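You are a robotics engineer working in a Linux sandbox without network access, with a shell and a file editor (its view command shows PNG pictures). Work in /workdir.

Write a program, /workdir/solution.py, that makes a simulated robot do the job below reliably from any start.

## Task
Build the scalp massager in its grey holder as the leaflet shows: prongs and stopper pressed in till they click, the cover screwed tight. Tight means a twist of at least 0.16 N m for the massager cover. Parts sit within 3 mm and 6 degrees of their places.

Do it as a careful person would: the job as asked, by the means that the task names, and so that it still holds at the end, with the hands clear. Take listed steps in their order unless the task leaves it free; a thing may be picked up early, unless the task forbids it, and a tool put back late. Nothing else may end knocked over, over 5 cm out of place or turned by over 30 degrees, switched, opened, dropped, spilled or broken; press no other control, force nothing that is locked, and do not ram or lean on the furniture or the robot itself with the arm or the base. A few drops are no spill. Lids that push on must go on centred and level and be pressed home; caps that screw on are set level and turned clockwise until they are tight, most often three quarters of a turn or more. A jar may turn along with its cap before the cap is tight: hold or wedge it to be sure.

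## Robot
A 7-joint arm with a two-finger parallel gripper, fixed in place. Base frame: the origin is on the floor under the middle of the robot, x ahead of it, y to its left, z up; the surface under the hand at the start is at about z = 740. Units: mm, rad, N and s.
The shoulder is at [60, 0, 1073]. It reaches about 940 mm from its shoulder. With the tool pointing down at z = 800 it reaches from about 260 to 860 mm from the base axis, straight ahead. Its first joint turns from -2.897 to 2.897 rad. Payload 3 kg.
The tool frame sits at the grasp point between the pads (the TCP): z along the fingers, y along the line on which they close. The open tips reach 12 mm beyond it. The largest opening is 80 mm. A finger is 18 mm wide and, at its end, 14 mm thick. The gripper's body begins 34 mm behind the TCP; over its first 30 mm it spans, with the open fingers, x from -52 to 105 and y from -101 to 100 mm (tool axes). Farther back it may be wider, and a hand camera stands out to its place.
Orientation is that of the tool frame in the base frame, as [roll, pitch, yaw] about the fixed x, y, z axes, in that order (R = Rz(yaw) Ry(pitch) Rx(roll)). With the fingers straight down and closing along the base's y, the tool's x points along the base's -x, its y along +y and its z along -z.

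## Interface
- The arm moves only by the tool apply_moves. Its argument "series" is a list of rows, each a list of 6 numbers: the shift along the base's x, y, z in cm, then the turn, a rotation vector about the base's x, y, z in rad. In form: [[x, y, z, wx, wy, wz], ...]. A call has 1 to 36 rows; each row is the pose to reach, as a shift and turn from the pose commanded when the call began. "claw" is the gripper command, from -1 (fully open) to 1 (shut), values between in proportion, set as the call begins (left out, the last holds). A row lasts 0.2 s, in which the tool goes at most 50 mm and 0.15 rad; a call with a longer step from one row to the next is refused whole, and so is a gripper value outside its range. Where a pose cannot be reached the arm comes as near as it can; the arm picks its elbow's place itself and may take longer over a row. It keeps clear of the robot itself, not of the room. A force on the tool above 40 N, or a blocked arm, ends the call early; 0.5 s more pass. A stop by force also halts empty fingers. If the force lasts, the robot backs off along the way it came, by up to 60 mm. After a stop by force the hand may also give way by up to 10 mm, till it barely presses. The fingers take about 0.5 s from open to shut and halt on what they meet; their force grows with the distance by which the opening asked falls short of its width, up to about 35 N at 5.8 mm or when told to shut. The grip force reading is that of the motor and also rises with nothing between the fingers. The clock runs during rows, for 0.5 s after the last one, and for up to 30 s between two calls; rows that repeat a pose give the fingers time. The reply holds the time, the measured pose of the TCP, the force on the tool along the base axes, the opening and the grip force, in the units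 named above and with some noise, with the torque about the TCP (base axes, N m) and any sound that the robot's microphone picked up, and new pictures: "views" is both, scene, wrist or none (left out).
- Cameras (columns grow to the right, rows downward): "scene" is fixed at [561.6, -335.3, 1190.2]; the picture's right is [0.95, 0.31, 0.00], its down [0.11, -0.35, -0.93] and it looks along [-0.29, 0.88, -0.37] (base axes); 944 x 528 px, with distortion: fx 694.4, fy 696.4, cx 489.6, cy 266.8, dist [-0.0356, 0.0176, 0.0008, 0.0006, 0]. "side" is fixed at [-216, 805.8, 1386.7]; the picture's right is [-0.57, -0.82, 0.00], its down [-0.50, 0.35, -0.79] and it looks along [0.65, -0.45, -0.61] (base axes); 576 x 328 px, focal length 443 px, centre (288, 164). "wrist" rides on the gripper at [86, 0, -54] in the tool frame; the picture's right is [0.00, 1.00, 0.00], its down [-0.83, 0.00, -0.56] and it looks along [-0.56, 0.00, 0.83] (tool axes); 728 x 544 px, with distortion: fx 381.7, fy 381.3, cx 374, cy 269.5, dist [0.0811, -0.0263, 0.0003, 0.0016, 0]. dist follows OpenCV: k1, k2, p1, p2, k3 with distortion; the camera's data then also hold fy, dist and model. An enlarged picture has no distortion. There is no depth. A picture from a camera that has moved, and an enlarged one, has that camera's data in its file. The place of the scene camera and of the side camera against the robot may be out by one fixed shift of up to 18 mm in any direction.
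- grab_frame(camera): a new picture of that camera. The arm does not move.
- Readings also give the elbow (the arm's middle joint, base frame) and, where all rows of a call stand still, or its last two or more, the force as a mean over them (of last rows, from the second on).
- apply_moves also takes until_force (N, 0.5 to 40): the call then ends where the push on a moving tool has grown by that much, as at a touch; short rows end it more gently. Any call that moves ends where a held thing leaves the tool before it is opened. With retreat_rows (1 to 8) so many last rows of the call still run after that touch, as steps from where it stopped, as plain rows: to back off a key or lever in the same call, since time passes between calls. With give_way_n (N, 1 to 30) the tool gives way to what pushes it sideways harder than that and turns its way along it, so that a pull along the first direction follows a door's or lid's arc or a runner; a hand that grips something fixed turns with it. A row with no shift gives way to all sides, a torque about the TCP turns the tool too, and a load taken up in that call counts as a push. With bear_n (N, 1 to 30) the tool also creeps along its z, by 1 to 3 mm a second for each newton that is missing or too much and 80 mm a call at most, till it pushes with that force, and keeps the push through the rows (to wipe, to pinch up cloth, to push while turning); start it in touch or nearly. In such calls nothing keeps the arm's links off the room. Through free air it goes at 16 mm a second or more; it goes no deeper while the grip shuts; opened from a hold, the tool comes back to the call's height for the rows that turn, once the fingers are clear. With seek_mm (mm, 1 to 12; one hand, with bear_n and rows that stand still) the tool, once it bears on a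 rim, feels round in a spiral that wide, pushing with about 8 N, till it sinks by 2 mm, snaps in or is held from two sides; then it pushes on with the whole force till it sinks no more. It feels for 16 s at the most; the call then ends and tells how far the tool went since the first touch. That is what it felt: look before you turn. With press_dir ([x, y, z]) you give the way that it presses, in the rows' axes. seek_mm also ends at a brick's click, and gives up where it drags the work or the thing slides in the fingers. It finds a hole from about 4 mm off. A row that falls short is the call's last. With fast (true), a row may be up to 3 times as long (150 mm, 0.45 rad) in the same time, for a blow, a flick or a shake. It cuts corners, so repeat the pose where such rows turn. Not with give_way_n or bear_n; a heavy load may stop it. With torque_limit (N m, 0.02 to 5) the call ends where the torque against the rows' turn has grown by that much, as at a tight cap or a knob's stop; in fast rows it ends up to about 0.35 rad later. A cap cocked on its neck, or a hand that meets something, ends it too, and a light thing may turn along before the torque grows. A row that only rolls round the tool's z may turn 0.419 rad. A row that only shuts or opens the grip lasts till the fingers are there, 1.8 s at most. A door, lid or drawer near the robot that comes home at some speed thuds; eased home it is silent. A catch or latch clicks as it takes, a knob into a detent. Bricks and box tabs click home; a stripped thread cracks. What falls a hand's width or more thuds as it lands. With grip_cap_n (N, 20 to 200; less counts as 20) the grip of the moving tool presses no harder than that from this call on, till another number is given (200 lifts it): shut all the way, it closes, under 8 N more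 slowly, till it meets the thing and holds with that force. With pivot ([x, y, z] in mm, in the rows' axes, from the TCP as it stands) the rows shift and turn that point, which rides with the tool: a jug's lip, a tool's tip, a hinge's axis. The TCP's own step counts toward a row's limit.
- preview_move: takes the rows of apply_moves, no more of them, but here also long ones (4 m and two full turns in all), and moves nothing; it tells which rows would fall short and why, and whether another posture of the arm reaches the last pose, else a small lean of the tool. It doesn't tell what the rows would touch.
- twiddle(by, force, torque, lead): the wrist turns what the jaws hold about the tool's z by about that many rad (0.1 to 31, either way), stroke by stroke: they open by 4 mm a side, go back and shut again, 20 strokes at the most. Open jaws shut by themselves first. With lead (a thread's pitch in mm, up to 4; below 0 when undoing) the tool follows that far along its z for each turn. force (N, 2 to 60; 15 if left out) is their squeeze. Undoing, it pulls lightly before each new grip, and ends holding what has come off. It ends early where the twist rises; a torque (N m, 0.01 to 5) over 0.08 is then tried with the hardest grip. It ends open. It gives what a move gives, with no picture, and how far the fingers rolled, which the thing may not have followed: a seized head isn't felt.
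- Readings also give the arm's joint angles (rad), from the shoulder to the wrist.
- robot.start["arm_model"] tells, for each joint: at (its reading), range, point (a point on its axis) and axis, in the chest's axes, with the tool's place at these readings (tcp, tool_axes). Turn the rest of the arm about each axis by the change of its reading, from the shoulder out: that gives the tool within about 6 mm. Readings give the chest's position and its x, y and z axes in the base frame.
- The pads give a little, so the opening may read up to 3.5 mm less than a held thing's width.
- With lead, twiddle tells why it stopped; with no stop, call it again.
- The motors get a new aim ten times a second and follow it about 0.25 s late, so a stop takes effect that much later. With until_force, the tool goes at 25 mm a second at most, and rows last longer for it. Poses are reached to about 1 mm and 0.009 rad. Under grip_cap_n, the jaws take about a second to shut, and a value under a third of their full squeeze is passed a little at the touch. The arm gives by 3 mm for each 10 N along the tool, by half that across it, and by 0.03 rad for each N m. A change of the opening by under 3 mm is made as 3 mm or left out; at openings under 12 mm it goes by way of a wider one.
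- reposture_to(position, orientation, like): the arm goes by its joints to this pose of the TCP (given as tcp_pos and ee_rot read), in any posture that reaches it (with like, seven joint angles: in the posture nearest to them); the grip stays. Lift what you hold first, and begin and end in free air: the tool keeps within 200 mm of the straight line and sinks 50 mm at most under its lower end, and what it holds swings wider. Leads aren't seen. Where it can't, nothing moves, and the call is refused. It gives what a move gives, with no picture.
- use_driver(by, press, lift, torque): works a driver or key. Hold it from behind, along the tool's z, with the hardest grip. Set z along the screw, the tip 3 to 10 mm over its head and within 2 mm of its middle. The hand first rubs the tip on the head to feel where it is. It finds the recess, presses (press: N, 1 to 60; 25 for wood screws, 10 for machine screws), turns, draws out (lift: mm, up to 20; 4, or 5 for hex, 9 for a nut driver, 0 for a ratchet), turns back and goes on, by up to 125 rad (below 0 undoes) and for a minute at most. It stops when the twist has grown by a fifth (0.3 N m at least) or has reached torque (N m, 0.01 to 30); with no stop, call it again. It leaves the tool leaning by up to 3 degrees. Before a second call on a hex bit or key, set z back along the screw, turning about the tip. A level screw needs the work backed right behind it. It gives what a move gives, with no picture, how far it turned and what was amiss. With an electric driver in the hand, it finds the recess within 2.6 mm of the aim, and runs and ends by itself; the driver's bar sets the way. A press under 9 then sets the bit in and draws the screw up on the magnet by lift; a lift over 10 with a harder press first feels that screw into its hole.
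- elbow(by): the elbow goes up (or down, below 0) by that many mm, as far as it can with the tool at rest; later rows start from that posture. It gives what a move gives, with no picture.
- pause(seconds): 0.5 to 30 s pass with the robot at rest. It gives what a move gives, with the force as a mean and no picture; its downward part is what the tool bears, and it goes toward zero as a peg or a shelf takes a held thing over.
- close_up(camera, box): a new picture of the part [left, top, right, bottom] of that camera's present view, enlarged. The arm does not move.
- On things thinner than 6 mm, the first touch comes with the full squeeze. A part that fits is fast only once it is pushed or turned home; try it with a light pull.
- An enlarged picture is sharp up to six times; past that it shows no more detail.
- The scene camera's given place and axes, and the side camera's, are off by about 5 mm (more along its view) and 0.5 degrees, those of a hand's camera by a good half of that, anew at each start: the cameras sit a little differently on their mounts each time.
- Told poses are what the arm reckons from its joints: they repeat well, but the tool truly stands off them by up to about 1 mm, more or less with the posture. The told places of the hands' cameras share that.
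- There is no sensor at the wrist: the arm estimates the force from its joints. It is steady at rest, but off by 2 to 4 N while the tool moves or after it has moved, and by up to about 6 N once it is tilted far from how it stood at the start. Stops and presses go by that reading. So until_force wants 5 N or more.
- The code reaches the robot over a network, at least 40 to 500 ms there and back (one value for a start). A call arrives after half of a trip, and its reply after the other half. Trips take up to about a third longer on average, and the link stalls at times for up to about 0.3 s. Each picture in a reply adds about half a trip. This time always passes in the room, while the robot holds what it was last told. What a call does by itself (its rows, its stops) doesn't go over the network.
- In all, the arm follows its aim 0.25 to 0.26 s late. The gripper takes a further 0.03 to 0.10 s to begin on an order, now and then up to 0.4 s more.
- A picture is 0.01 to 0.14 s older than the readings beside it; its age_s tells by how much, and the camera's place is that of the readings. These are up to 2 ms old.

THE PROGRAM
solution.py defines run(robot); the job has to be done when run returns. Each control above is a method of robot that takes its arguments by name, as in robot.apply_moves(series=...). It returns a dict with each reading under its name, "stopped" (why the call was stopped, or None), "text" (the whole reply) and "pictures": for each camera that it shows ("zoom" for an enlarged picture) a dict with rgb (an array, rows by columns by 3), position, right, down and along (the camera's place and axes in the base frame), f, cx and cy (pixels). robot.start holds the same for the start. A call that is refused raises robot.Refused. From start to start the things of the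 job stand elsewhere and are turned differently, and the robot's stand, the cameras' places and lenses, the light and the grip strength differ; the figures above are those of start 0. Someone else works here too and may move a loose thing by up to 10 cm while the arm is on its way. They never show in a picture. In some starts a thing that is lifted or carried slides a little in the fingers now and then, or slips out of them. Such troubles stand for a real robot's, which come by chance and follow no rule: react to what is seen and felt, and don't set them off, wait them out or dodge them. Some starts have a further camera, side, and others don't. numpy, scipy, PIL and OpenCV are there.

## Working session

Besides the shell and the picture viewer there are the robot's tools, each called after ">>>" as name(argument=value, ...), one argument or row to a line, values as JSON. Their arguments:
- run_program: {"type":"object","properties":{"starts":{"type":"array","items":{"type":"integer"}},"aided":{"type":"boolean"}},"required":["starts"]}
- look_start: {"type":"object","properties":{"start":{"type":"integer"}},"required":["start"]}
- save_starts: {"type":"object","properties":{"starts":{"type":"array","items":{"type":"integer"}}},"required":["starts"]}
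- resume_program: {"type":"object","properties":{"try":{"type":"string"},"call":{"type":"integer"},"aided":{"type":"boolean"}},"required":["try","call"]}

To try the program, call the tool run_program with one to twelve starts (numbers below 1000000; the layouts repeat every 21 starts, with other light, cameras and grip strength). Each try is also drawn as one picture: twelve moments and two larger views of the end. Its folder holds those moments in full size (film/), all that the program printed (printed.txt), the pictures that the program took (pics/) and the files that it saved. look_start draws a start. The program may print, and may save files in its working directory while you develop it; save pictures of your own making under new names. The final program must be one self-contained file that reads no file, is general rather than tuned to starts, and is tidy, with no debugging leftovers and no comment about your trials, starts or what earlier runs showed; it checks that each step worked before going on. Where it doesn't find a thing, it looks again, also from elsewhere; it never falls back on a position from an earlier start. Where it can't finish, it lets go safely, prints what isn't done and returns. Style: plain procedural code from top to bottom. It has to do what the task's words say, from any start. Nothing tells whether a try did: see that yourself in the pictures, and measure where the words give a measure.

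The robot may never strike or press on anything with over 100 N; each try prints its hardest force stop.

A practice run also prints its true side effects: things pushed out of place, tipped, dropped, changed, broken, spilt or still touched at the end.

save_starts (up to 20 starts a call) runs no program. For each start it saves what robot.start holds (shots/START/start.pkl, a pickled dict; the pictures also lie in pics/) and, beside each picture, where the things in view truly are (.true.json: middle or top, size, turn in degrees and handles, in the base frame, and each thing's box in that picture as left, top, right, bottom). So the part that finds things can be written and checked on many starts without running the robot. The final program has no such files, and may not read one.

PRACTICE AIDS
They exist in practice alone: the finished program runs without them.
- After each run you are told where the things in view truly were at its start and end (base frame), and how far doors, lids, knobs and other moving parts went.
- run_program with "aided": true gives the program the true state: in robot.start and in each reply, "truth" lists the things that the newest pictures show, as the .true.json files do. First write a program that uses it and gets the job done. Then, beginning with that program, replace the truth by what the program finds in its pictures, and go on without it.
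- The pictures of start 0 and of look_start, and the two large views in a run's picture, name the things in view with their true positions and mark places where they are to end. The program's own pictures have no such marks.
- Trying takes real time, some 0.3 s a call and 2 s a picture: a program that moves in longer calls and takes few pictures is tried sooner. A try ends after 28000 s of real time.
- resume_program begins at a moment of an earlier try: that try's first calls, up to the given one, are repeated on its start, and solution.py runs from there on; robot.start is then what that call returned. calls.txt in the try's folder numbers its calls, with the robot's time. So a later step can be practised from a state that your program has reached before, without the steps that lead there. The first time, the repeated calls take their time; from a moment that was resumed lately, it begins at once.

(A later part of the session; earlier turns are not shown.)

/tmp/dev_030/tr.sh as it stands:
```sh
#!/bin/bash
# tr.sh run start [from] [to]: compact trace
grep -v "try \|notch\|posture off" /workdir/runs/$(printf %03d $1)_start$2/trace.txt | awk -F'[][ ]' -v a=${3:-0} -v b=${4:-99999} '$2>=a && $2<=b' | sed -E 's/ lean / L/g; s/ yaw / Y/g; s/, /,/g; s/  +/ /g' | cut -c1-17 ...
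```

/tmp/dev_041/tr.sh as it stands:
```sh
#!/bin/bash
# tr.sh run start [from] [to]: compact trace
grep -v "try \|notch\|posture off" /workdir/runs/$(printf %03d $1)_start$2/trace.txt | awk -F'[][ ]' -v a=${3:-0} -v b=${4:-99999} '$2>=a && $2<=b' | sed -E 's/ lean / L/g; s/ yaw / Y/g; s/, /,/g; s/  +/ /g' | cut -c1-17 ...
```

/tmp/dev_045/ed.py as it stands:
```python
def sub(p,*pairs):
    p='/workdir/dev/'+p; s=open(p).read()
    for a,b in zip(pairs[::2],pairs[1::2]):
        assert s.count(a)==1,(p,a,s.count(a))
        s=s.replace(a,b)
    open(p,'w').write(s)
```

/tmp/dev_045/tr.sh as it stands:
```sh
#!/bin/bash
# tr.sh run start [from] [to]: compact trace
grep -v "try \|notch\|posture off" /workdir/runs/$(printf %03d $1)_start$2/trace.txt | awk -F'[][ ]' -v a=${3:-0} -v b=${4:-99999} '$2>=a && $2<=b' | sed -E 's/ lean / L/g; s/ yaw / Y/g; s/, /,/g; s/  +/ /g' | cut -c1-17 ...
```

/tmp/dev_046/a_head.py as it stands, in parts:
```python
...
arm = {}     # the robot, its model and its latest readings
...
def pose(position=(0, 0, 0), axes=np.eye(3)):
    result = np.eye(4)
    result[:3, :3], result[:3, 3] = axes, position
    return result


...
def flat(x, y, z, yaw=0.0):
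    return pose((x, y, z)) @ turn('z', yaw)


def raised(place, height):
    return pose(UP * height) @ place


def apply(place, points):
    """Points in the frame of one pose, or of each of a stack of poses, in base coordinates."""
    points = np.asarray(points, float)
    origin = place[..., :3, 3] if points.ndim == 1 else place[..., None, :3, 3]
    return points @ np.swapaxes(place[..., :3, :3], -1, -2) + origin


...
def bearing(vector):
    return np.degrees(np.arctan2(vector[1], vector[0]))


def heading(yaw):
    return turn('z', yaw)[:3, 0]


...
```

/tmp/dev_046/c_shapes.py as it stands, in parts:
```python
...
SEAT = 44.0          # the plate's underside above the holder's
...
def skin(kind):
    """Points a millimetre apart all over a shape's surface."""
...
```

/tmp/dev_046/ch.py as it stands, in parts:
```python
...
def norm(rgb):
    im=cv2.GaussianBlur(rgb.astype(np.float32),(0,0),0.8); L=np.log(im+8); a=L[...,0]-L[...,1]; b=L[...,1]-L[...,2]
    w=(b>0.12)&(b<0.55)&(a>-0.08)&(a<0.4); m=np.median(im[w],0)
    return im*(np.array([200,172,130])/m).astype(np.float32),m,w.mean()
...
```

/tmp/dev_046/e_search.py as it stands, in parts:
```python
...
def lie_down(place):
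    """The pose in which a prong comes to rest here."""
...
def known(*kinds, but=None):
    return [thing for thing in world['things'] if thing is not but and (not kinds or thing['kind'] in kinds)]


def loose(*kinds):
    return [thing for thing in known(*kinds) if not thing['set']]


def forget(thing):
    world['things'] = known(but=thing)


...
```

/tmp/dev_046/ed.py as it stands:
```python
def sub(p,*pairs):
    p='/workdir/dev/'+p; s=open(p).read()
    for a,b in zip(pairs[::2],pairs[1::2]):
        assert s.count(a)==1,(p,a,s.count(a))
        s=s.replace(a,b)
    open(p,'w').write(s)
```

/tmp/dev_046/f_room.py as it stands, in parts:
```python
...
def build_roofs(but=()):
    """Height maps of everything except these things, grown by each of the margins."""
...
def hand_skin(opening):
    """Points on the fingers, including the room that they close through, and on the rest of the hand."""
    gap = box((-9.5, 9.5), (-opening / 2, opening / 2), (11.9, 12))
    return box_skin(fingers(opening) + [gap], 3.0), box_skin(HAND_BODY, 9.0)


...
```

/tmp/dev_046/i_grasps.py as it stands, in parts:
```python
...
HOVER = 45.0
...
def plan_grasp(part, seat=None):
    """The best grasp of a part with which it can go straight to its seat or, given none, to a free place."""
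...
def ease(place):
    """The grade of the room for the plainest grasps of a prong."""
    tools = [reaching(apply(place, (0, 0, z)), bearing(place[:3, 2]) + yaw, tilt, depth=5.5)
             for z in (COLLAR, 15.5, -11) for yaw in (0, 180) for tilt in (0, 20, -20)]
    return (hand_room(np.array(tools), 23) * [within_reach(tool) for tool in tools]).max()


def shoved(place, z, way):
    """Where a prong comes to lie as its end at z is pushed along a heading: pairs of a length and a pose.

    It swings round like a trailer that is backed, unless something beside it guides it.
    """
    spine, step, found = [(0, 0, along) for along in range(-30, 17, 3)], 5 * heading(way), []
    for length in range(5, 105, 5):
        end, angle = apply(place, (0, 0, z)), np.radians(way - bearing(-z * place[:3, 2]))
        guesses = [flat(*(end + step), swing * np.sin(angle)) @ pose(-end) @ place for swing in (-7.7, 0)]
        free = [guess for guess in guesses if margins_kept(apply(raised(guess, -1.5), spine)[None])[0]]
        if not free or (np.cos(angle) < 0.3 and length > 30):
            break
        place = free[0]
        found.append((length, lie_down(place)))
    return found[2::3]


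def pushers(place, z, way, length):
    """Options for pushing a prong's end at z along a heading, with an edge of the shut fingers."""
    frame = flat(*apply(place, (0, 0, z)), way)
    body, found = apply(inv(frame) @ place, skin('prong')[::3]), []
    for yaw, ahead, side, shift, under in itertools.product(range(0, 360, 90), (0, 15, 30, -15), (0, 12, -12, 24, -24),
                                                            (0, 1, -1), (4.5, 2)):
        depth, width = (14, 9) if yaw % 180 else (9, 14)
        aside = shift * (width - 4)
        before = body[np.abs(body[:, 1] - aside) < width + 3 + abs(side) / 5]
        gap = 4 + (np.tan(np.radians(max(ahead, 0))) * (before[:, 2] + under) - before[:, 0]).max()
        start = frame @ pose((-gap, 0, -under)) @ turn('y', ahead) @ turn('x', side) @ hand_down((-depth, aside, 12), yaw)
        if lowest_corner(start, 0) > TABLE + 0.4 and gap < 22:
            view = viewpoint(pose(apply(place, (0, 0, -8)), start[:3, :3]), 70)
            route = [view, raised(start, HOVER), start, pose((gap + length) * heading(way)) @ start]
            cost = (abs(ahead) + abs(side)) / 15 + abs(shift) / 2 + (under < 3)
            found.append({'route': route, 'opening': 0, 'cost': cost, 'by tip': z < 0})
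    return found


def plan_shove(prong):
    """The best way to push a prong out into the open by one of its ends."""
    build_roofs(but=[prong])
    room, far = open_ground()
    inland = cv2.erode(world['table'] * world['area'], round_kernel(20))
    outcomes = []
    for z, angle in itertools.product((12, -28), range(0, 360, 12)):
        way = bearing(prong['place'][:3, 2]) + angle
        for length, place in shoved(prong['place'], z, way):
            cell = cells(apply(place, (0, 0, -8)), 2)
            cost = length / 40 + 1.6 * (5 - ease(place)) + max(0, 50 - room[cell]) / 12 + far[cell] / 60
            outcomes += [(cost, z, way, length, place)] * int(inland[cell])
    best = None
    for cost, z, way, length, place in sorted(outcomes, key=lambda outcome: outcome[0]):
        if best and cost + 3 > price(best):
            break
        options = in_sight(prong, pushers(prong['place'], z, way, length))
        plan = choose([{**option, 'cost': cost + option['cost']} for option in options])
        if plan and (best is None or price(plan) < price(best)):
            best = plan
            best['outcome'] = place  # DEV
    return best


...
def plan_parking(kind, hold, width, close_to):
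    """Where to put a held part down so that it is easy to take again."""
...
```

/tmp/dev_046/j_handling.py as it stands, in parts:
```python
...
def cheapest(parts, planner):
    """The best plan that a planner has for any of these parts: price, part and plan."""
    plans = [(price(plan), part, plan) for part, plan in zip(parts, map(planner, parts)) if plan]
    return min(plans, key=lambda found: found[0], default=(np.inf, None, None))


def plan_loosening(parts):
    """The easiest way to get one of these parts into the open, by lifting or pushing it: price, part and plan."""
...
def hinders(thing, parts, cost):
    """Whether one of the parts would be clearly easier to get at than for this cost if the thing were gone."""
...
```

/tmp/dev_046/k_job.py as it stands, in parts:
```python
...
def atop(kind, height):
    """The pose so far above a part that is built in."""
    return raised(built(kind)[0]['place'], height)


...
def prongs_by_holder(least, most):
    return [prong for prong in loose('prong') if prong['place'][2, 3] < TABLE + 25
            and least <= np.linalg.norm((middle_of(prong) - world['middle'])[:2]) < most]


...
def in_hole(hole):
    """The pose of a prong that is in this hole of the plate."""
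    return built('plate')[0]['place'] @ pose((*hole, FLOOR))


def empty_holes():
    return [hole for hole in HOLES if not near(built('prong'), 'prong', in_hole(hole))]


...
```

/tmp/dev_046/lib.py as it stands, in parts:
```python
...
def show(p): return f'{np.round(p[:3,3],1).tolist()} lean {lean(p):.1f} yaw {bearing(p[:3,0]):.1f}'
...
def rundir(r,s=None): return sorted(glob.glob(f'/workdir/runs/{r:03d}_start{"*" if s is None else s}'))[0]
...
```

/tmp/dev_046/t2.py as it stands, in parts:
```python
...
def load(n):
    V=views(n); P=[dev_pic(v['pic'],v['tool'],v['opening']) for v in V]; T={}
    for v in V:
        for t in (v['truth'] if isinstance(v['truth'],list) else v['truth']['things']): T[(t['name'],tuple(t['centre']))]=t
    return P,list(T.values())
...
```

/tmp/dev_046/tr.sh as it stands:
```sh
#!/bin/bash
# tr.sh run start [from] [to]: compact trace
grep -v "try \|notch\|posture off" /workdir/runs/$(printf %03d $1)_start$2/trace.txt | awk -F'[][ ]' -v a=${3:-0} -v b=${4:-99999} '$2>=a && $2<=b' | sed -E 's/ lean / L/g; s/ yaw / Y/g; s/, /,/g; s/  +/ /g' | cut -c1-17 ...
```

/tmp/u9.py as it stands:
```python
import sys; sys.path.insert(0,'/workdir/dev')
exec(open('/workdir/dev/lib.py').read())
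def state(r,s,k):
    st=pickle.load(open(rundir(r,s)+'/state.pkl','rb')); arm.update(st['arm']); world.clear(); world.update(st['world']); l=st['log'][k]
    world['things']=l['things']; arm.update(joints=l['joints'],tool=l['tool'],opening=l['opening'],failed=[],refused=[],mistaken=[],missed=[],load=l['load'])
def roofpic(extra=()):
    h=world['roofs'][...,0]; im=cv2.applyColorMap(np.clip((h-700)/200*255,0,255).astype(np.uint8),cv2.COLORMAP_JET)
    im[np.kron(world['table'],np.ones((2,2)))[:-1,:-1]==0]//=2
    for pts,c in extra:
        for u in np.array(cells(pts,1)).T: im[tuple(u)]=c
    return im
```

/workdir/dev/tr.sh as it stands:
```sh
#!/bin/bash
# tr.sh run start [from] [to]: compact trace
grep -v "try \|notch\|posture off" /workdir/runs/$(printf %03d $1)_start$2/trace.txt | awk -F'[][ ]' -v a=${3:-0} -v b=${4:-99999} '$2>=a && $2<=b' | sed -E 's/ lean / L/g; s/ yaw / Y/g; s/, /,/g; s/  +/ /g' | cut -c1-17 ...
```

View /tmp/o.png

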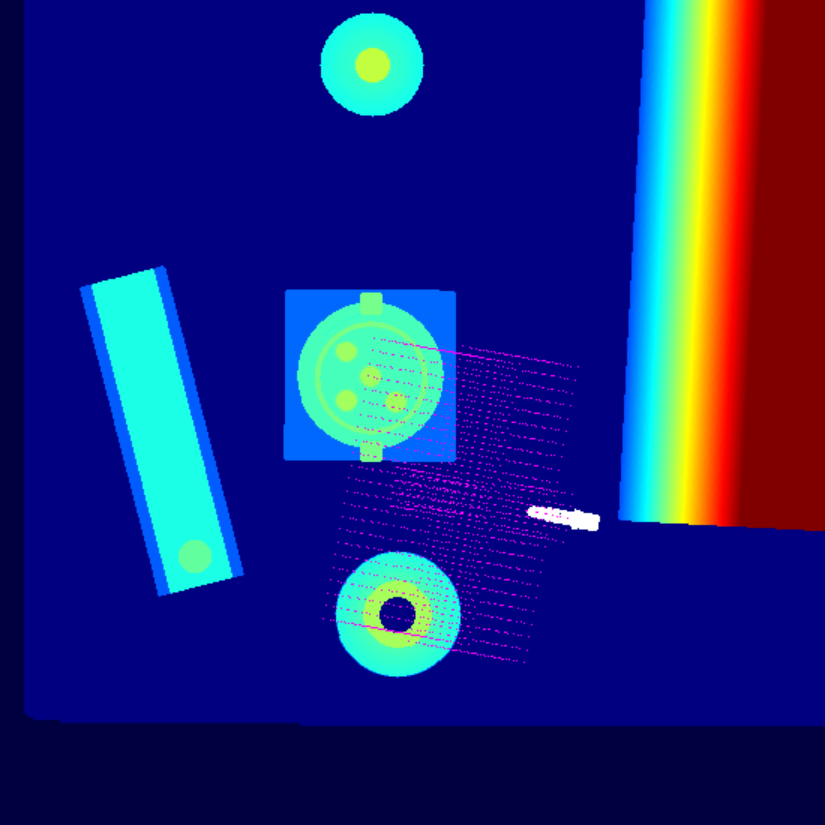

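```bash
cd /workdir; for r in 37 41; do dev/tr.sh $r 12 | grep "shove\|move aside\|TROUBLE" | cut -c1-150| head -7; echo; done; cat > /tmp/u10.py <<'E'
exec(open('/tmp/u9.py').read())
st=pickle.load(open(rundir(46,33)+'/state.pkl','rb'))
files=sorted(glob.glob(rundir(46,33)+'/pics/*_wrist.png'),key=lambda f:int(os.path.basename(f).split('_')[0])); files=files[len(files)-len(st['log']):]
ims=[cv2.imread(files[k]) for k in (11,13)]
state(46,33,13); arm['failed']=st['arm']['failed'][:1]
p=[t for t in loose('prong') if abs(t['place'][1,3]-583)<5][0]
for t in known(): print(t['kind'],show(t['place']))
pl=plan_shove(p); print([show(x) for x in pl['route']],pl['grade'])
build_roofs(but=[p]); s,e=pl['route'][-2:]
tips=hand_skin(0)[0]; tips=tips[tips[:,2]>8]
im=roofpic([(apply(p['place'],skin('prong')),255),(apply(s,tips),(255,0,255)),(apply(e,tips),(0,255,255))])[420:660,420:660]
cv2.imwrite('/tmp/o.png',np.hstack(ims+[cv2.resize(im,(544,544),interpolation=0)]))
E
python3 /tmp/u10.py
```

```text
[29 p11] shove [615.6,578.5,747.0] L83.1 Y-160.7 False 1 20.7 [-33. 29. 0.] => [593.3,591.5,747.0] L83.1 Y167.1
[46 p13] shove [613.6,583.0,747.0] L83.1 Y155.2 False 3 17.0 [-36. -7. 0.] => [599.7,582.5,747.0] L83.1 Y167.3
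[58 p15] shove [594.7,575.4,747.0] L83.1 Y-162.3 True 3 17.7 [-22. 2. 0.] => [581.8,572.3,747.9] L80.8 Y-151.8
[62 p16] TROUBLE clear_holder something near the prong has moved
[67 p17] shove [594.4,575.7,747.0] L83.1 Y-161.9 True 3 17.7 [-22. 2. 0.] => [581.5,572.5,747.9] L80.8 Y-151.3
[70 p18] TROUBLE clear_holder something near the prong has moved
[75 p19] shove [594.3,575.6,747.0] L83.1 Y-161.9 True 3 17.7 [-22. 2. 0.] => [581.4,572.5,747.9] L80.8 Y-151.3

[29 p11] shove [615.4,578.4,747.0] L83.1 Y-160.9 False 1 20.8 [-33. 29. 0.] => [593.1,591.4,747.0] L83.1 Y166.9
[44 p13] shove [613.8,582.7,747.0] L83.1 Y155.1 False 3 17.2 [-36. -7. 0.] => [599.9,582.2,747.0] L83.1 Y167.1
[58 p15] shove [590.9,575.4,747.0] L83.1 Y-161.7 True 3 17.7 [-22. 2. 0.] => [578.0,572.2,747.9] L80.8 Y-151.1
[142 p29] move aside prong [464.1,601.4,747.0] L83.1 Y-67.5 (-1,0) 5 29 2.7
[206 p37] move aside prong [323.5,627.2,747.0] L83.1 Y-12.8 lengthwise 5 62 5.0
[263 p45] shove [565.3,618.4,747.0] L83.1 Y169.3 False 3 17.5 [ 23. -10. 0.] => [579.3,613.8,747.0] L83.1 Y174.7
[280 p47] shove [554.5,638.8,747.0] L83.1 Y147.5 False 3 17.0 [-43. -22. 0.] => [529.8,631.3,747.0] L83.1 Y179.8

holder [580.0, 509.9, 740.0] lean 0.0 yaw -0.3
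leaflet [465.6, 687.8, 740.0] lean 27.0 yaw -3.0
block [600.6, 366.9, 739.7] lean 0.0 yaw 14.4
cover [739.4, 528.3, 739.4] lean 0.0 yaw -0.3
tank [372.9, 511.5, 740.2] lean 0.0 yaw -0.0
plate [360.5, 377.0, 740.5] lean 0.0 yaw 105.3
stopper [700.9, 393.0, 779.7] lean 0.0 yaw -0.5
prong [324.9, 629.8, 747.0] lean 83.1 yaw -13.3
prong [556.6, 639.4, 747.0] lean 83.1 yaw 146.9
prong [782.1, 428.0, 747.0] lean 83.1 yaw -124.7
prong [466.3, 603.2, 747.0] lean 83.1 yaw -68.4
prong [617.1, 583.2, 747.0] lean 83.1 yaw 175.5
['[645.1, 608.8, 816.0] lean 160.9 yaw -127.4', '[659.7, 571.5, 802.6] lean 160.9 yaw -127.4', '[659.7, 571.5, 757.6] lean 160.9 yaw -127.4', '[642.8, 586.0, 757.6] lean 160.9 yaw -127.4'] 2
```

View /tmp/o.png

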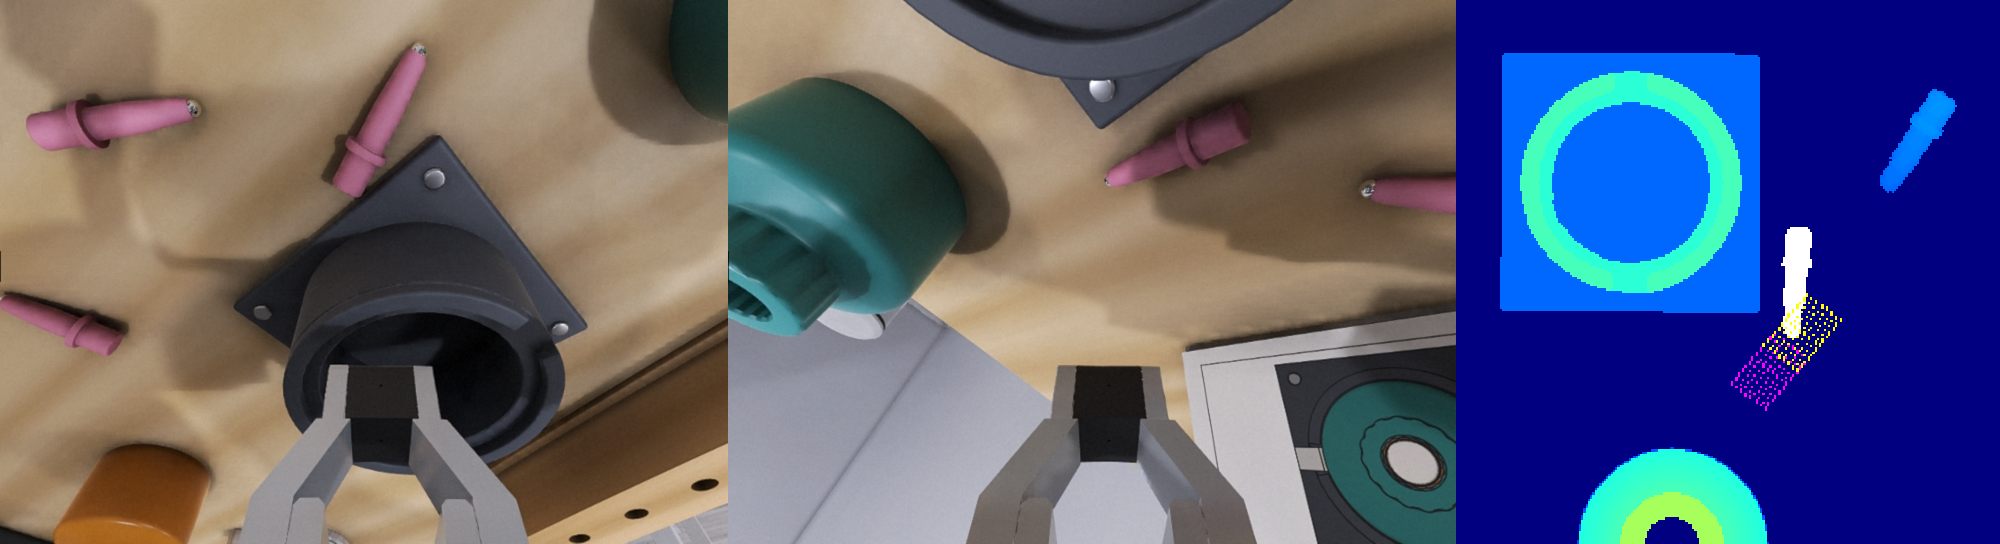

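```bash
cd /workdir; cat > /tmp/u11.py <<'E'
exec(open('/tmp/u9.py').read())
import re
for d in sorted(glob.glob('/workdir/runs/0[2-4]*')):
    if not os.path.exists(d+'/trace.txt') or not os.path.exists(d+'/state.pkl'): continue
    lines=open(d+'/trace.txt').read().splitlines(); L=None
    for i,l in enumerate(lines):
        m=re.match(r'\[(\d+) p(\d+)\] shove \[(.*?)\] lean \S+ yaw (\S+) (True|False) (\d) (\S+) \[(.*?)\] => \[(.*?)\] lean \S+ yaw (\S+)',l)
        if not m: continue
        nxt=[x for x in lines[i+1:i+4] if 'try' not in x]
        if not any('reached' in x for x in nxt[:2]): continue
        L=L or pickle.load(open(d+'/state.pkl','rb'))['log']
        k=int(m[2])+1; p=np.array(eval(m[3])); y=float(m[4]); w=np.array(m[8].split(),float); q=np.array(eval(m[9]))
        old=[t['place'][:3,3] for t in L[k]['things'] if t['kind']=='prong' and np.linalg.norm(t['place'][:3,3]-p)>3]
        new=None
        for e in L[k+2:k+12]:
            c=[t for t in e['things'] if t['kind']=='prong' and not t['set'] and all(np.linalg.norm(t['place'][:3,3]-o)>4 for o in old)]
            if c: new=min(c,key=lambda t:np.linalg.norm(t['place'][:3,3]-p)); break
        ang=(bearing(w)-y+(180 if m[5]=='True' else 0)+0)%360; ang=(bearing(w)-y+(0 if m[5]=='True' else 180)+180)%360-180
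        wrap=lambda a:(a+180)%360-180
        if new: print(d[-11:].lstrip('/'),'tip ' if m[5]=='True' else 'head',f'angle {ang:4.0f} len {np.linalg.norm(w):3.0f} planned move {np.linalg.norm(q-p):3.0f} turn {wrap(float(m[10])-y):4.0f} | actual move {np.linalg.norm(new["place"][:3,3]-p):3.0f} turn {wrap(bearing(new["place"][:3,0])-y):4.0f} miss {np.linalg.norm(new["place"][:3,3]-q):3.0f}')
E
python3 /tmp/u11.py | sort -k2,2 -k4,4n
```

```text
030_start12 head angle -144 len  37 planned move  14 turn   12 | actual move   8 turn   26 miss  11
037_start12 head angle -144 len  37 planned move  14 turn   12 | actual move  20 turn   42 miss   9
041_start12 head angle -144 len  37 planned move  14 turn   12 | actual move  24 turn   43 miss  11
041_start12 head angle -121 len  32 planned move  12 turn   18 | actual move  22 turn   59 miss  12
046_start38 head angle -121 len  49 planned move  26 turn   32 | actual move  35 turn   70 miss  17
030_start17 head angle -120 len  50 planned move  26 turn   32 | actual move  35 turn   63 miss  16
041_start12 head angle -120 len  48 planned move  26 turn   32 | actual move  34 turn   62 miss  13
044_start36 head angle  -84 len  40 planned move  22 turn   44 | actual move   9 turn   68 miss  14
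041_start8 head angle  -72 len  40 planned move  21 turn   45 | actual move  61 turn  -43 miss  69
030_start6 head angle  -49 len  40 planned move  23 turn   41 | actual move  28 turn   57 miss   9
041_start12 head angle  -13 len  25 planned move  15 turn    5 | actual move  20 turn   -4 miss   5
037_start9 head angle  -12 len  84 planned move  68 turn   59 | actual move  81 turn  -12 miss  18
041_start9 head angle  -12 len  55 planned move  43 turn   24 | actual move  51 turn  -12 miss  10
042_start15 head angle  -12 len  85 planned move  68 turn   59 | actual move  80 turn  -12 miss  18
046_start38 head angle  -12 len  85 planned move  68 turn   59 | actual move  80 turn  -11 miss  17
046_start30 head angle   -1 len  24 planned move  15 turn    0 | actual move  21 turn    0 miss   6
030_start1 head angle    0 len  55 planned move  45 turn    0 | actual move  51 turn   -2 miss   6
030_start17 head angle   -0 len  70 planned move  60 turn    0 | actual move  65 turn    0 miss   5
041_start9 head angle   -0 len  54 planned move  45 turn    0 | actual move  50 turn    1 miss   5
044_start22 head angle   -0 len  55 planned move  45 turn    0 | actual move  50 turn    0 miss   5
044_start37 head angle    0 len  84 planned move  75 turn    0 | actual move  79 turn    0 miss   4
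045_start43 head angle   -0 len  55 planned move  45 turn    0 | actual move  51 turn   -0 miss   6
046_start38 head angle   -0 len  55 planned move  45 turn    0 | actual move  48 turn    1 miss   3
041_start9 head angle    1 len  24 planned move  15 turn    0 | actual move  20 turn    0 miss   5
030_start0 head angle   12 len  55 planned move  44 turn  -24 | actual move  51 turn   14 miss   9
037_start5 head angle   12 len  85 planned move  68 turn  -59 | actual move  78 turn   12 miss  12
041_start5 head angle   12 len  85 planned move  68 turn  -59 | actual move  77 turn   12 miss  13
042_start15 head angle   12 len  86 planned move  68 turn  -59 | actual move  82 turn   12 miss  17
042_start21 head angle   12 len  55 planned move  44 turn  -24 | actual move  51 turn   14 miss   8
044_start36 head angle   12 len  84 planned move  68 turn  -59 | actual move  80 turn   10 miss  14
044_start37 head angle   12 len  69 planned move  56 turn  -40 | actual move  63 turn   12 miss  12
045_start47 head angle   12 len  85 planned move  68 turn  -59 | actual move  79 turn   12 miss  14
046_start42 head angle   12 len  55 planned move  44 turn  -24 | actual move  52 turn   14 miss  10
046_start38 head angle   24 len  25 planned move  15 turn   -3 | actual move  19 turn    3 miss   5
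041_start8 head angle   25 len  25 planned move  14 turn  -11 | actual move  21 turn   -8 miss   7
046_start38 head angle   25 len  25 planned move  14 turn   -7 | actual move  20 turn   -2 miss   6
030_start17 head angle   36 len  70 planned move  53 turn  -42 | actual move  58 turn  -55 miss   9
037_start8 head angle   36 len  40 planned move  25 turn  -34 | actual move  25 turn  113 miss   2
046_start29 head angle   36 len  40 planned move  25 turn  -34 | actual move  24 turn  105 miss   3
046_start33 head angle   47 len  40 planned move  23 turn  -41 | actual move  45 turn  -79 miss  23
030_start8 head angle   48 len  25 planned move  12 turn  -19 | actual move  15 turn  -34 miss   3
037_start8 head angle   48 len  25 planned move  12 turn  -19 | actual move  17 turn  -34 miss   6
044_start23 head angle   48 len  41 planned move  22 turn  -41 | actual move  27 turn  -57 miss   8
045_start44 head angle   48 len  40 planned move  23 turn  -41 | actual move  27 turn  -74 miss  11
046_start29 head angle   48 len  25 planned move  12 turn  -18 | actual move  13 turn  -50 miss   5
046_start29 head angle   48 len  25 planned move  12 turn  -19 | actual move  15 turn  -35 miss   3
046_start30 head angle   48 len  41 planned move  23 turn  -41 | actual move  25 turn  -80 miss  12
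029_start8 head angle   60 len  26 planned move  11 turn  -21 | actual move  18 turn  -15 miss   8
030_start12 head angle  119 len  44 planned move  26 turn  -32 | actual move   6 turn  -44 miss  22
037_start12 head angle  119 len  44 planned move  26 turn  -32 | actual move   5 turn  -44 miss  22
041_start12 head angle  120 len  44 planned move  26 turn  -32 | actual move   5 turn  -44 miss  22
046_start33 head angle  120 len  44 planned move  26 turn  -32 | actual move   4 turn  -23 miss  24
030_start12 head angle  145 len  50 planned move  28 turn  -20 | actual move  32 turn  -45 miss   8
045_start27 tip  angle  -48 len  37 planned move  17 turn   33 | actual move  34 turn   18 miss  23
041_start8 tip  angle  -36 len  37 planned move  20 turn   34 | actual move   2 turn    5 miss  17
046_start33 tip  angle  -35 len  22 planned move  11 turn   15 | actual move  85 turn  -96 miss  92
041_start12 tip  angle  -23 len  22 planned move  13 turn   11 | actual move  50 turn  -29 miss  48
041_start12 tip  angle    0 len  68 planned move  60 turn    0 | actual move  30 turn   -6 miss  30
044_start40 tip  angle   60 len  37 planned move  10 turn  -44 | actual move  10 turn   -5 miss   4
045_start61 tip  angle   60 len  38 planned move  10 turn  -44 | actual move   2 turn    0 miss  10
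042_start19 tip  angle   72 len  37 planned move   9 turn  -45 | actual move   0 turn   -5 miss   9
046_start42 tip  angle   83 len  23 planned move   4 turn  -23 | actual move  21 turn    5 miss  17
045_start61 tip  angle   96 len  38 planned move  15 turn  -41 | actual move   3 turn  -36 miss  14
```

```bash
cd /workdir; python3 - <<'E'
exec(open('/workdir/dev/ed.py').read())
sub('i_grasps.py', """    It swings round like a trailer that is backed, unless something beside it guides it.
""", """    Pushed nearly along its axis it falls into line, and otherwise it swings round, unless something guides it.
""",
"""        end, angle = apply(place, (0, 0, z)), np.radians(way - bearing(-z * place[:3, 2]))
        guesses = [flat(*(end + step), swing * np.sin(angle)) @ pose(-end) @ place for swing in (-7.7, 0)]
""", """        end, angle = apply(place, (0, 0, z)), (way - bearing(-z * place[:3, 2]) + 180) % 360 - 180
        swing = np.sign(angle) * np.interp(abs(angle), (0, 14, 24, 48, 90, 135, 180), (0, 7, 0, -9, -12, -11, 0))
        guesses = [flat(*(end + step), yaw) @ pose(-end) @ place for yaw in (swing, 0)]
""",
"(np.cos(angle) < 0.3 and length > 30)", "(abs(angle) > 72 and length > 35)",
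"""    for z, angle in itertools.product((12, -28), range(0, 360, 12)):
""", """    for z, angle in [(12, angle) for angle in range(0, 360, 12)] + [(-28, 0)]:   # a slanting push on the tip flings it
""",
"""            cost = length / 40 + 1.6 * (5 - ease(place)) + max(0, 50 - room[cell]) / 12 + far[cell] / 60
""", """            cost = length / 40 + 1.6 * (5 - ease(place)) + max(0, 50 - room[cell]) / 12 + far[cell] / 60 + 3 * (z < 0)
""",
"""            route = [view, raised(start, HOVER), start, pose((gap + length) * heading(way)) @ start]
""", """            route = [view, raised(start, HOVER), start, pose((gap + length - 4) * heading(way)) @ start]
""")
E
cat > dev/t11.py <<'E'
# offline flow: loosen all prongs with the model as truth (plus noise)
exec(open('/tmp/u9.py').read())
rng=np.random.default_rng(int(os.environ.get('SEED',0)))
for a in sys.argv[1:]:
    r,s=map(int,a.split('_start'))
    st=pickle.load(open(rundir(r,s)+'/state.pkl','rb')); k=[i for i,l in enumerate(st['log']) if l['by'][0]=='clear_holder'][0]
    state(r,s,k); out=[]; t0=time.time(); stage=0; n=0
    while loose('prong') and n<22:
        n+=1
        if stage==0 and not prongs_by_holder(30,85) or stage==0 and n>8:
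            stage=1; pl=loose('plate')[0]; pl['place']=atop('holder',SEAT); pl['set']=True; out.append('PLATE')
            for p in prongs_by_holder(0,30): forget(p)
        parts=prongs_by_holder(30,85) if stage==0 else loose('prong')
        if stage:
            seat=in_hole(empty_holes()[0])
            c,part,plan=cheapest(parts,lambda e:plan_grasp(e,seat@pose((0,0,23.5))))
            if plan: out.append('in'); part.update(place=seat,set=True); continue
        cost,part,plan=plan_loosening(parts)
        if cost>16:
            aside=cheapest([t for t in loose('tank','cover','plate') if hinders(t,parts,cost)],plan_grasp)
            cost,part,plan=aside if aside[1] else (cost,part,plan)
        if plan is None:
            out.append('STUCK')
            if stage: break
            n=9; continue
        if 'by tip' in plan:
            w=(plan['route'][-1]-plan['route'][-2])[:3,3]; ang=(bearing(w)-bearing(part['place'][:3,0])+360)%360-180
            out.append(f"push{'T'*plan['by tip']}({ang:.0f},{np.linalg.norm(w):.0f})c{cost:.0f}"); o=plan['outcome']
            part['place']=lie_down(flat(*(o[:3,3]+[*rng.normal(0,2,2),0]),rng.normal(0,6))@pose(axes=o[:3,:3])); arm['failed'].append(plan['route'][-1])
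        else:
            build_roofs(); pk=plan_parking(part['kind'],plan['hold'],plan['width'],part['place'][:3,3]); part['place']=pk['place']; out.append(f"{part['kind'][:2]}{plan['family']}c{cost:.0f}".replace(' ',''))
    print(a,s%21,' '.join(out),round(time.time()-t0),flush=True)
E
cp /tmp/u9.py dev/u9.py; sed -i "s#/tmp/u9.py#/workdir/dev/u9.py#" dev/t11.py
export OMP_NUM_THREADS=1; (timeout 570 python3 dev/t11.py 046_start33 041_start12 046_start38 046_start29 045_start61 046_start42 > /tmp/a.txt 2>&1 &  timeout 570 python3 dev/t11.py 045_start27 045_start43 045_start47 046_start30 044_start36 044_start37 045_start44 046_start32  > /tmp/b.txt 2>&1; wait); cat /tmp/a.txt /tmp/b.txt
```

```text
046_start33 12 push(120,40)c21 pr(-1,12)c11 PLATE in in pr(-1,0)c3 in prlengthwisec5 in push(36,36)c11 pr(-1,-28)c5 in 37
041_start12 12 push(120,40)c21 push(-144,32)c15 pr(-1,0)c10 PLATE in in pr(-1,0)c3 in prlengthwisec5 in push(36,36)c10 pr(-1,-28)c4 in 39
046_start38 17 PLATE pr(-1,0)c3 in pr(1,0)c4 in push(-12,66)c4 pr(1,0)c2 in push(-108,41)c5 in push(24,81)c11 pr(-1,-14)c6 in 40
046_start29 8 push(12,51)c14 PLATE in in pr(1,0)c2 in pr(1,0)c6 in push(-72,36)c6 pr(1,12)c3 in 23
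045_start61 19 PLATE in pr(-1,0)c3 in pr(1,0)c3 in push(-24,67)c6 pr(1,0)c2 in pr(1,32)c12 in 41
046_start42 0 push(12,51)c9 PLATE in in in pr(-1,0)c5 in pr(-1,-28)c9 in 16
045_start27 6 PLATE pr(1,0)c3 in pr(1,-14)c4 in pr(1,-14)c6 in prlengthwisec8 in push(-48,21)c11 pr(-1,0)c6 in 38
045_start43 1 pr(1,-14)c5 PLATE in push(0,65)c4 pr(1,0)c2 in prlengthwisec10 in co0c1 push(-0,51)c10 pr(-1,-28)c5 in 107
045_start47 5 push(12,81)c5 PLATE in pr(-1,-14)c2 in pr(-1,0)c4 in pr(-1,0)c5 in prlengthwisec6 in 46
046_start30 9 PLATE in pr(-1,0)c4 in pr(1,-14)c6 in prlengthwisec8 in push(0,20)c15 push(-132,31)c14 push(24,67)c10 pr(1,0)c4 in 74
044_start36 15 push(84,36)c11 PLATE in in pr(-1,0)c3 in push(48,38)c6 in push(-96,37)c6 pr(1,0)c3 in 29
044_start37 16 PLATE in in pr(1,0)c2 in pr(-1,0)c3 in pr(1,0)c3 in 15
045_start44 2 PLATE in in pr(-1,0)c4 in prlengthwisec7 in push(36,36)c11 pr(1,0)c3 in 21
046_start32 11 pr(-1,-14)c8 PLATE in in in pr(-1,0)c5 in pr(-1,12)c7 in 14
```

```bash
cd /workdir; python3 - <<'E'
import re,glob,collections
D=collections.defaultdict(list)
for d in sorted(glob.glob('runs/04[456]*')):
    T={int(l.split()[0]):float(l.split()[1]) for l in open(d+'/calls.txt') if l[0].isdigit()}
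    for l in open(d+'/trace.txt'):
        m=re.match(r'\[(\d+) p\d+\]\s+pressed (\d+) left (\S+)',l)
        if m: k=int(m[1]); D[m[2]].append((round(T[k]-T[k-1],1),d[-2:],m[3]))
for f,v in D.items():
    print(f,len(v),sorted(collections.Counter(round(x[0]*2)/2 for x in v).items()),sorted(v)[-4:])
E
dev/tr.sh 46 38 | grep -B4 -A3 "no clear" | cut -c1-150;  dev/tr.sh 46 34 | grep -B6 -A6 "cannot be brought" | cut -c1-150
```

```text
22 134 [(3.5, 2), (4.0, 14), (4.5, 65), (5.0, 46), (5.5, 7)] [(5.4, '34', '-1.9'), (5.5, '35', '-1.2'), (5.5, '38', '-1.2'), (5.5, '61', '-0.8')]
10 26 [(2.0, 1), (2.5, 1), (3.0, 9), (3.5, 14), (4.0, 1)] [(3.6, '43', '0.2'), (3.7, '24', '0.3'), (3.7, '25', '0.7'), (3.9, '34', '-0.6')]
28 4 [(5.5, 3), (6.0, 1)] [(5.4, '43', '-0.7'), (5.5, '27', '-0.6'), (5.6, '38', '0.2'), (5.8, '43', '-0.4')]
[266 p46] hover prong [376.6,502.6,746.9] L83.0 Y-90.0 -> [376.3,503.9,747.0] L83.1 Y-90.0 0.93
[272 p46] reached,left -0.9 off [-0.3 0.3 0.9]
[273 p46] grip 13.0
[274 p47] held [376.3,503.9,747.0] L83.1 Y-90.0 -> [376.2,504.0,747.0] L83.1 Y-90.3 0.9
[276 p47] TROUBLE place_prong there is no clear way for the arm
[281 p47] parked [376.3,496.6,746.9] L83.0 Y-90.0 left -0.2
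[288 p48] refit plate [558.1,446.5,784.0] L0.0 Y134.3 -> [558.2,446.0,784.0] L0.0 Y134.5 0.84
[288 p48] refit head [581.3,445.7,788.6] L0.0 Y134.5 -> [581.3,445.7,788.6] L0.0 Y134.5 0.0
[115 p24] pressed 22 left -0.8
[118 p25] fetch prong [641.3,-288.8,746.9] L83.0 Y180.0 (1,38) 5 25
[122 p26] hover prong [641.3,-288.8,746.9] L83.0 Y180.0 -> [642.4,-288.4,747.0] L83.1 Y178.0 0.93
[128 p26] reached,left -0.2 off [ 0.7 -0.4 0.8]
[129 p26] grip 12.9
[130 p27] held [642.4,-288.4,747.0] L83.1 Y178.0 -> [642.1,-288.0,747.0] L83.1 Y177.6 0.88
[132 p27] TROUBLE place_prong the prong cannot be brought to its place as it is held
[140 p27] parked [581.5,-401.8,746.9] L83.0 Y60.0 left -0.5
[145 p28] refit plate [552.9,-592.8,784.0] L0.0 Y44.6 -> [553.2,-593.1,783.9] L0.0 Y44.6 0.91
[145 p28] refit head [553.3,-570.0,788.6] L0.0 Y44.6 -> [553.3,-570.0,788.6] L0.0 Y44.6 0.0
[145 p28] refit head [530.1,-592.9,788.6] L0.0 Y44.6 -> [530.1,-592.9,788.6] L0.0 Y44.6 0.0
[145 p28] refit head [553.0,-616.1,788.6] L0.0 Y44.6 -> [553.0,-616.1,788.6] L0.0 Y44.6 0.0
[145 p28] refit head [576.2,-593.2,788.6] L0.0 Y44.6 -> [576.2,-593.2,788.6] L0.0 Y44.6 0.0
```

```bash
cd /workdir && ls && ls dev && wc -l dev/[a-w]_*.py && cat dev/mk.sh
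```

```text
__pycache__
dev
pics
runs
shots
solution.py
start0
a_head.py
b_kin.py
c_shapes.py
ch.py
collect.py
d_vision.py
e_search.py
ed.py
f_room.py
g_motion.py
h_survey.py
i_grasps.py
j_handling.py
k_job.py
lib.py
lint.py
lm.py
meas.py
meas2.py
meas3.py
meas4.py
mk.sh
mont.py
sol_025.txt
sv.py
t1.py
t10.py
t11.py
t2.py
t3.py
t4.py
t5.py
t6.py
t7.py
t8.py
t9.py
tr.sh
u9.py
x0.py
z_cal.py
z_log.py
z_res.py
z_survey.py
z_x1.py
   93 dev/a_head.py
   64 dev/b_kin.py
  120 dev/c_shapes.py
  180 dev/d_vision.py
  214 dev/e_search.py
  159 dev/f_room.py
  106 dev/g_motion.py
  170 dev/h_survey.py
  276 dev/i_grasps.py
  328 dev/j_handling.py
  366 dev/k_job.py
 2076 total
#!/bin/bash
cd /workdir; cat dev/[a-w]_*.py dev/z_log.py "$@" > solution.py; python3 -m py_compile solution.py
python3 dev/lint.py
```

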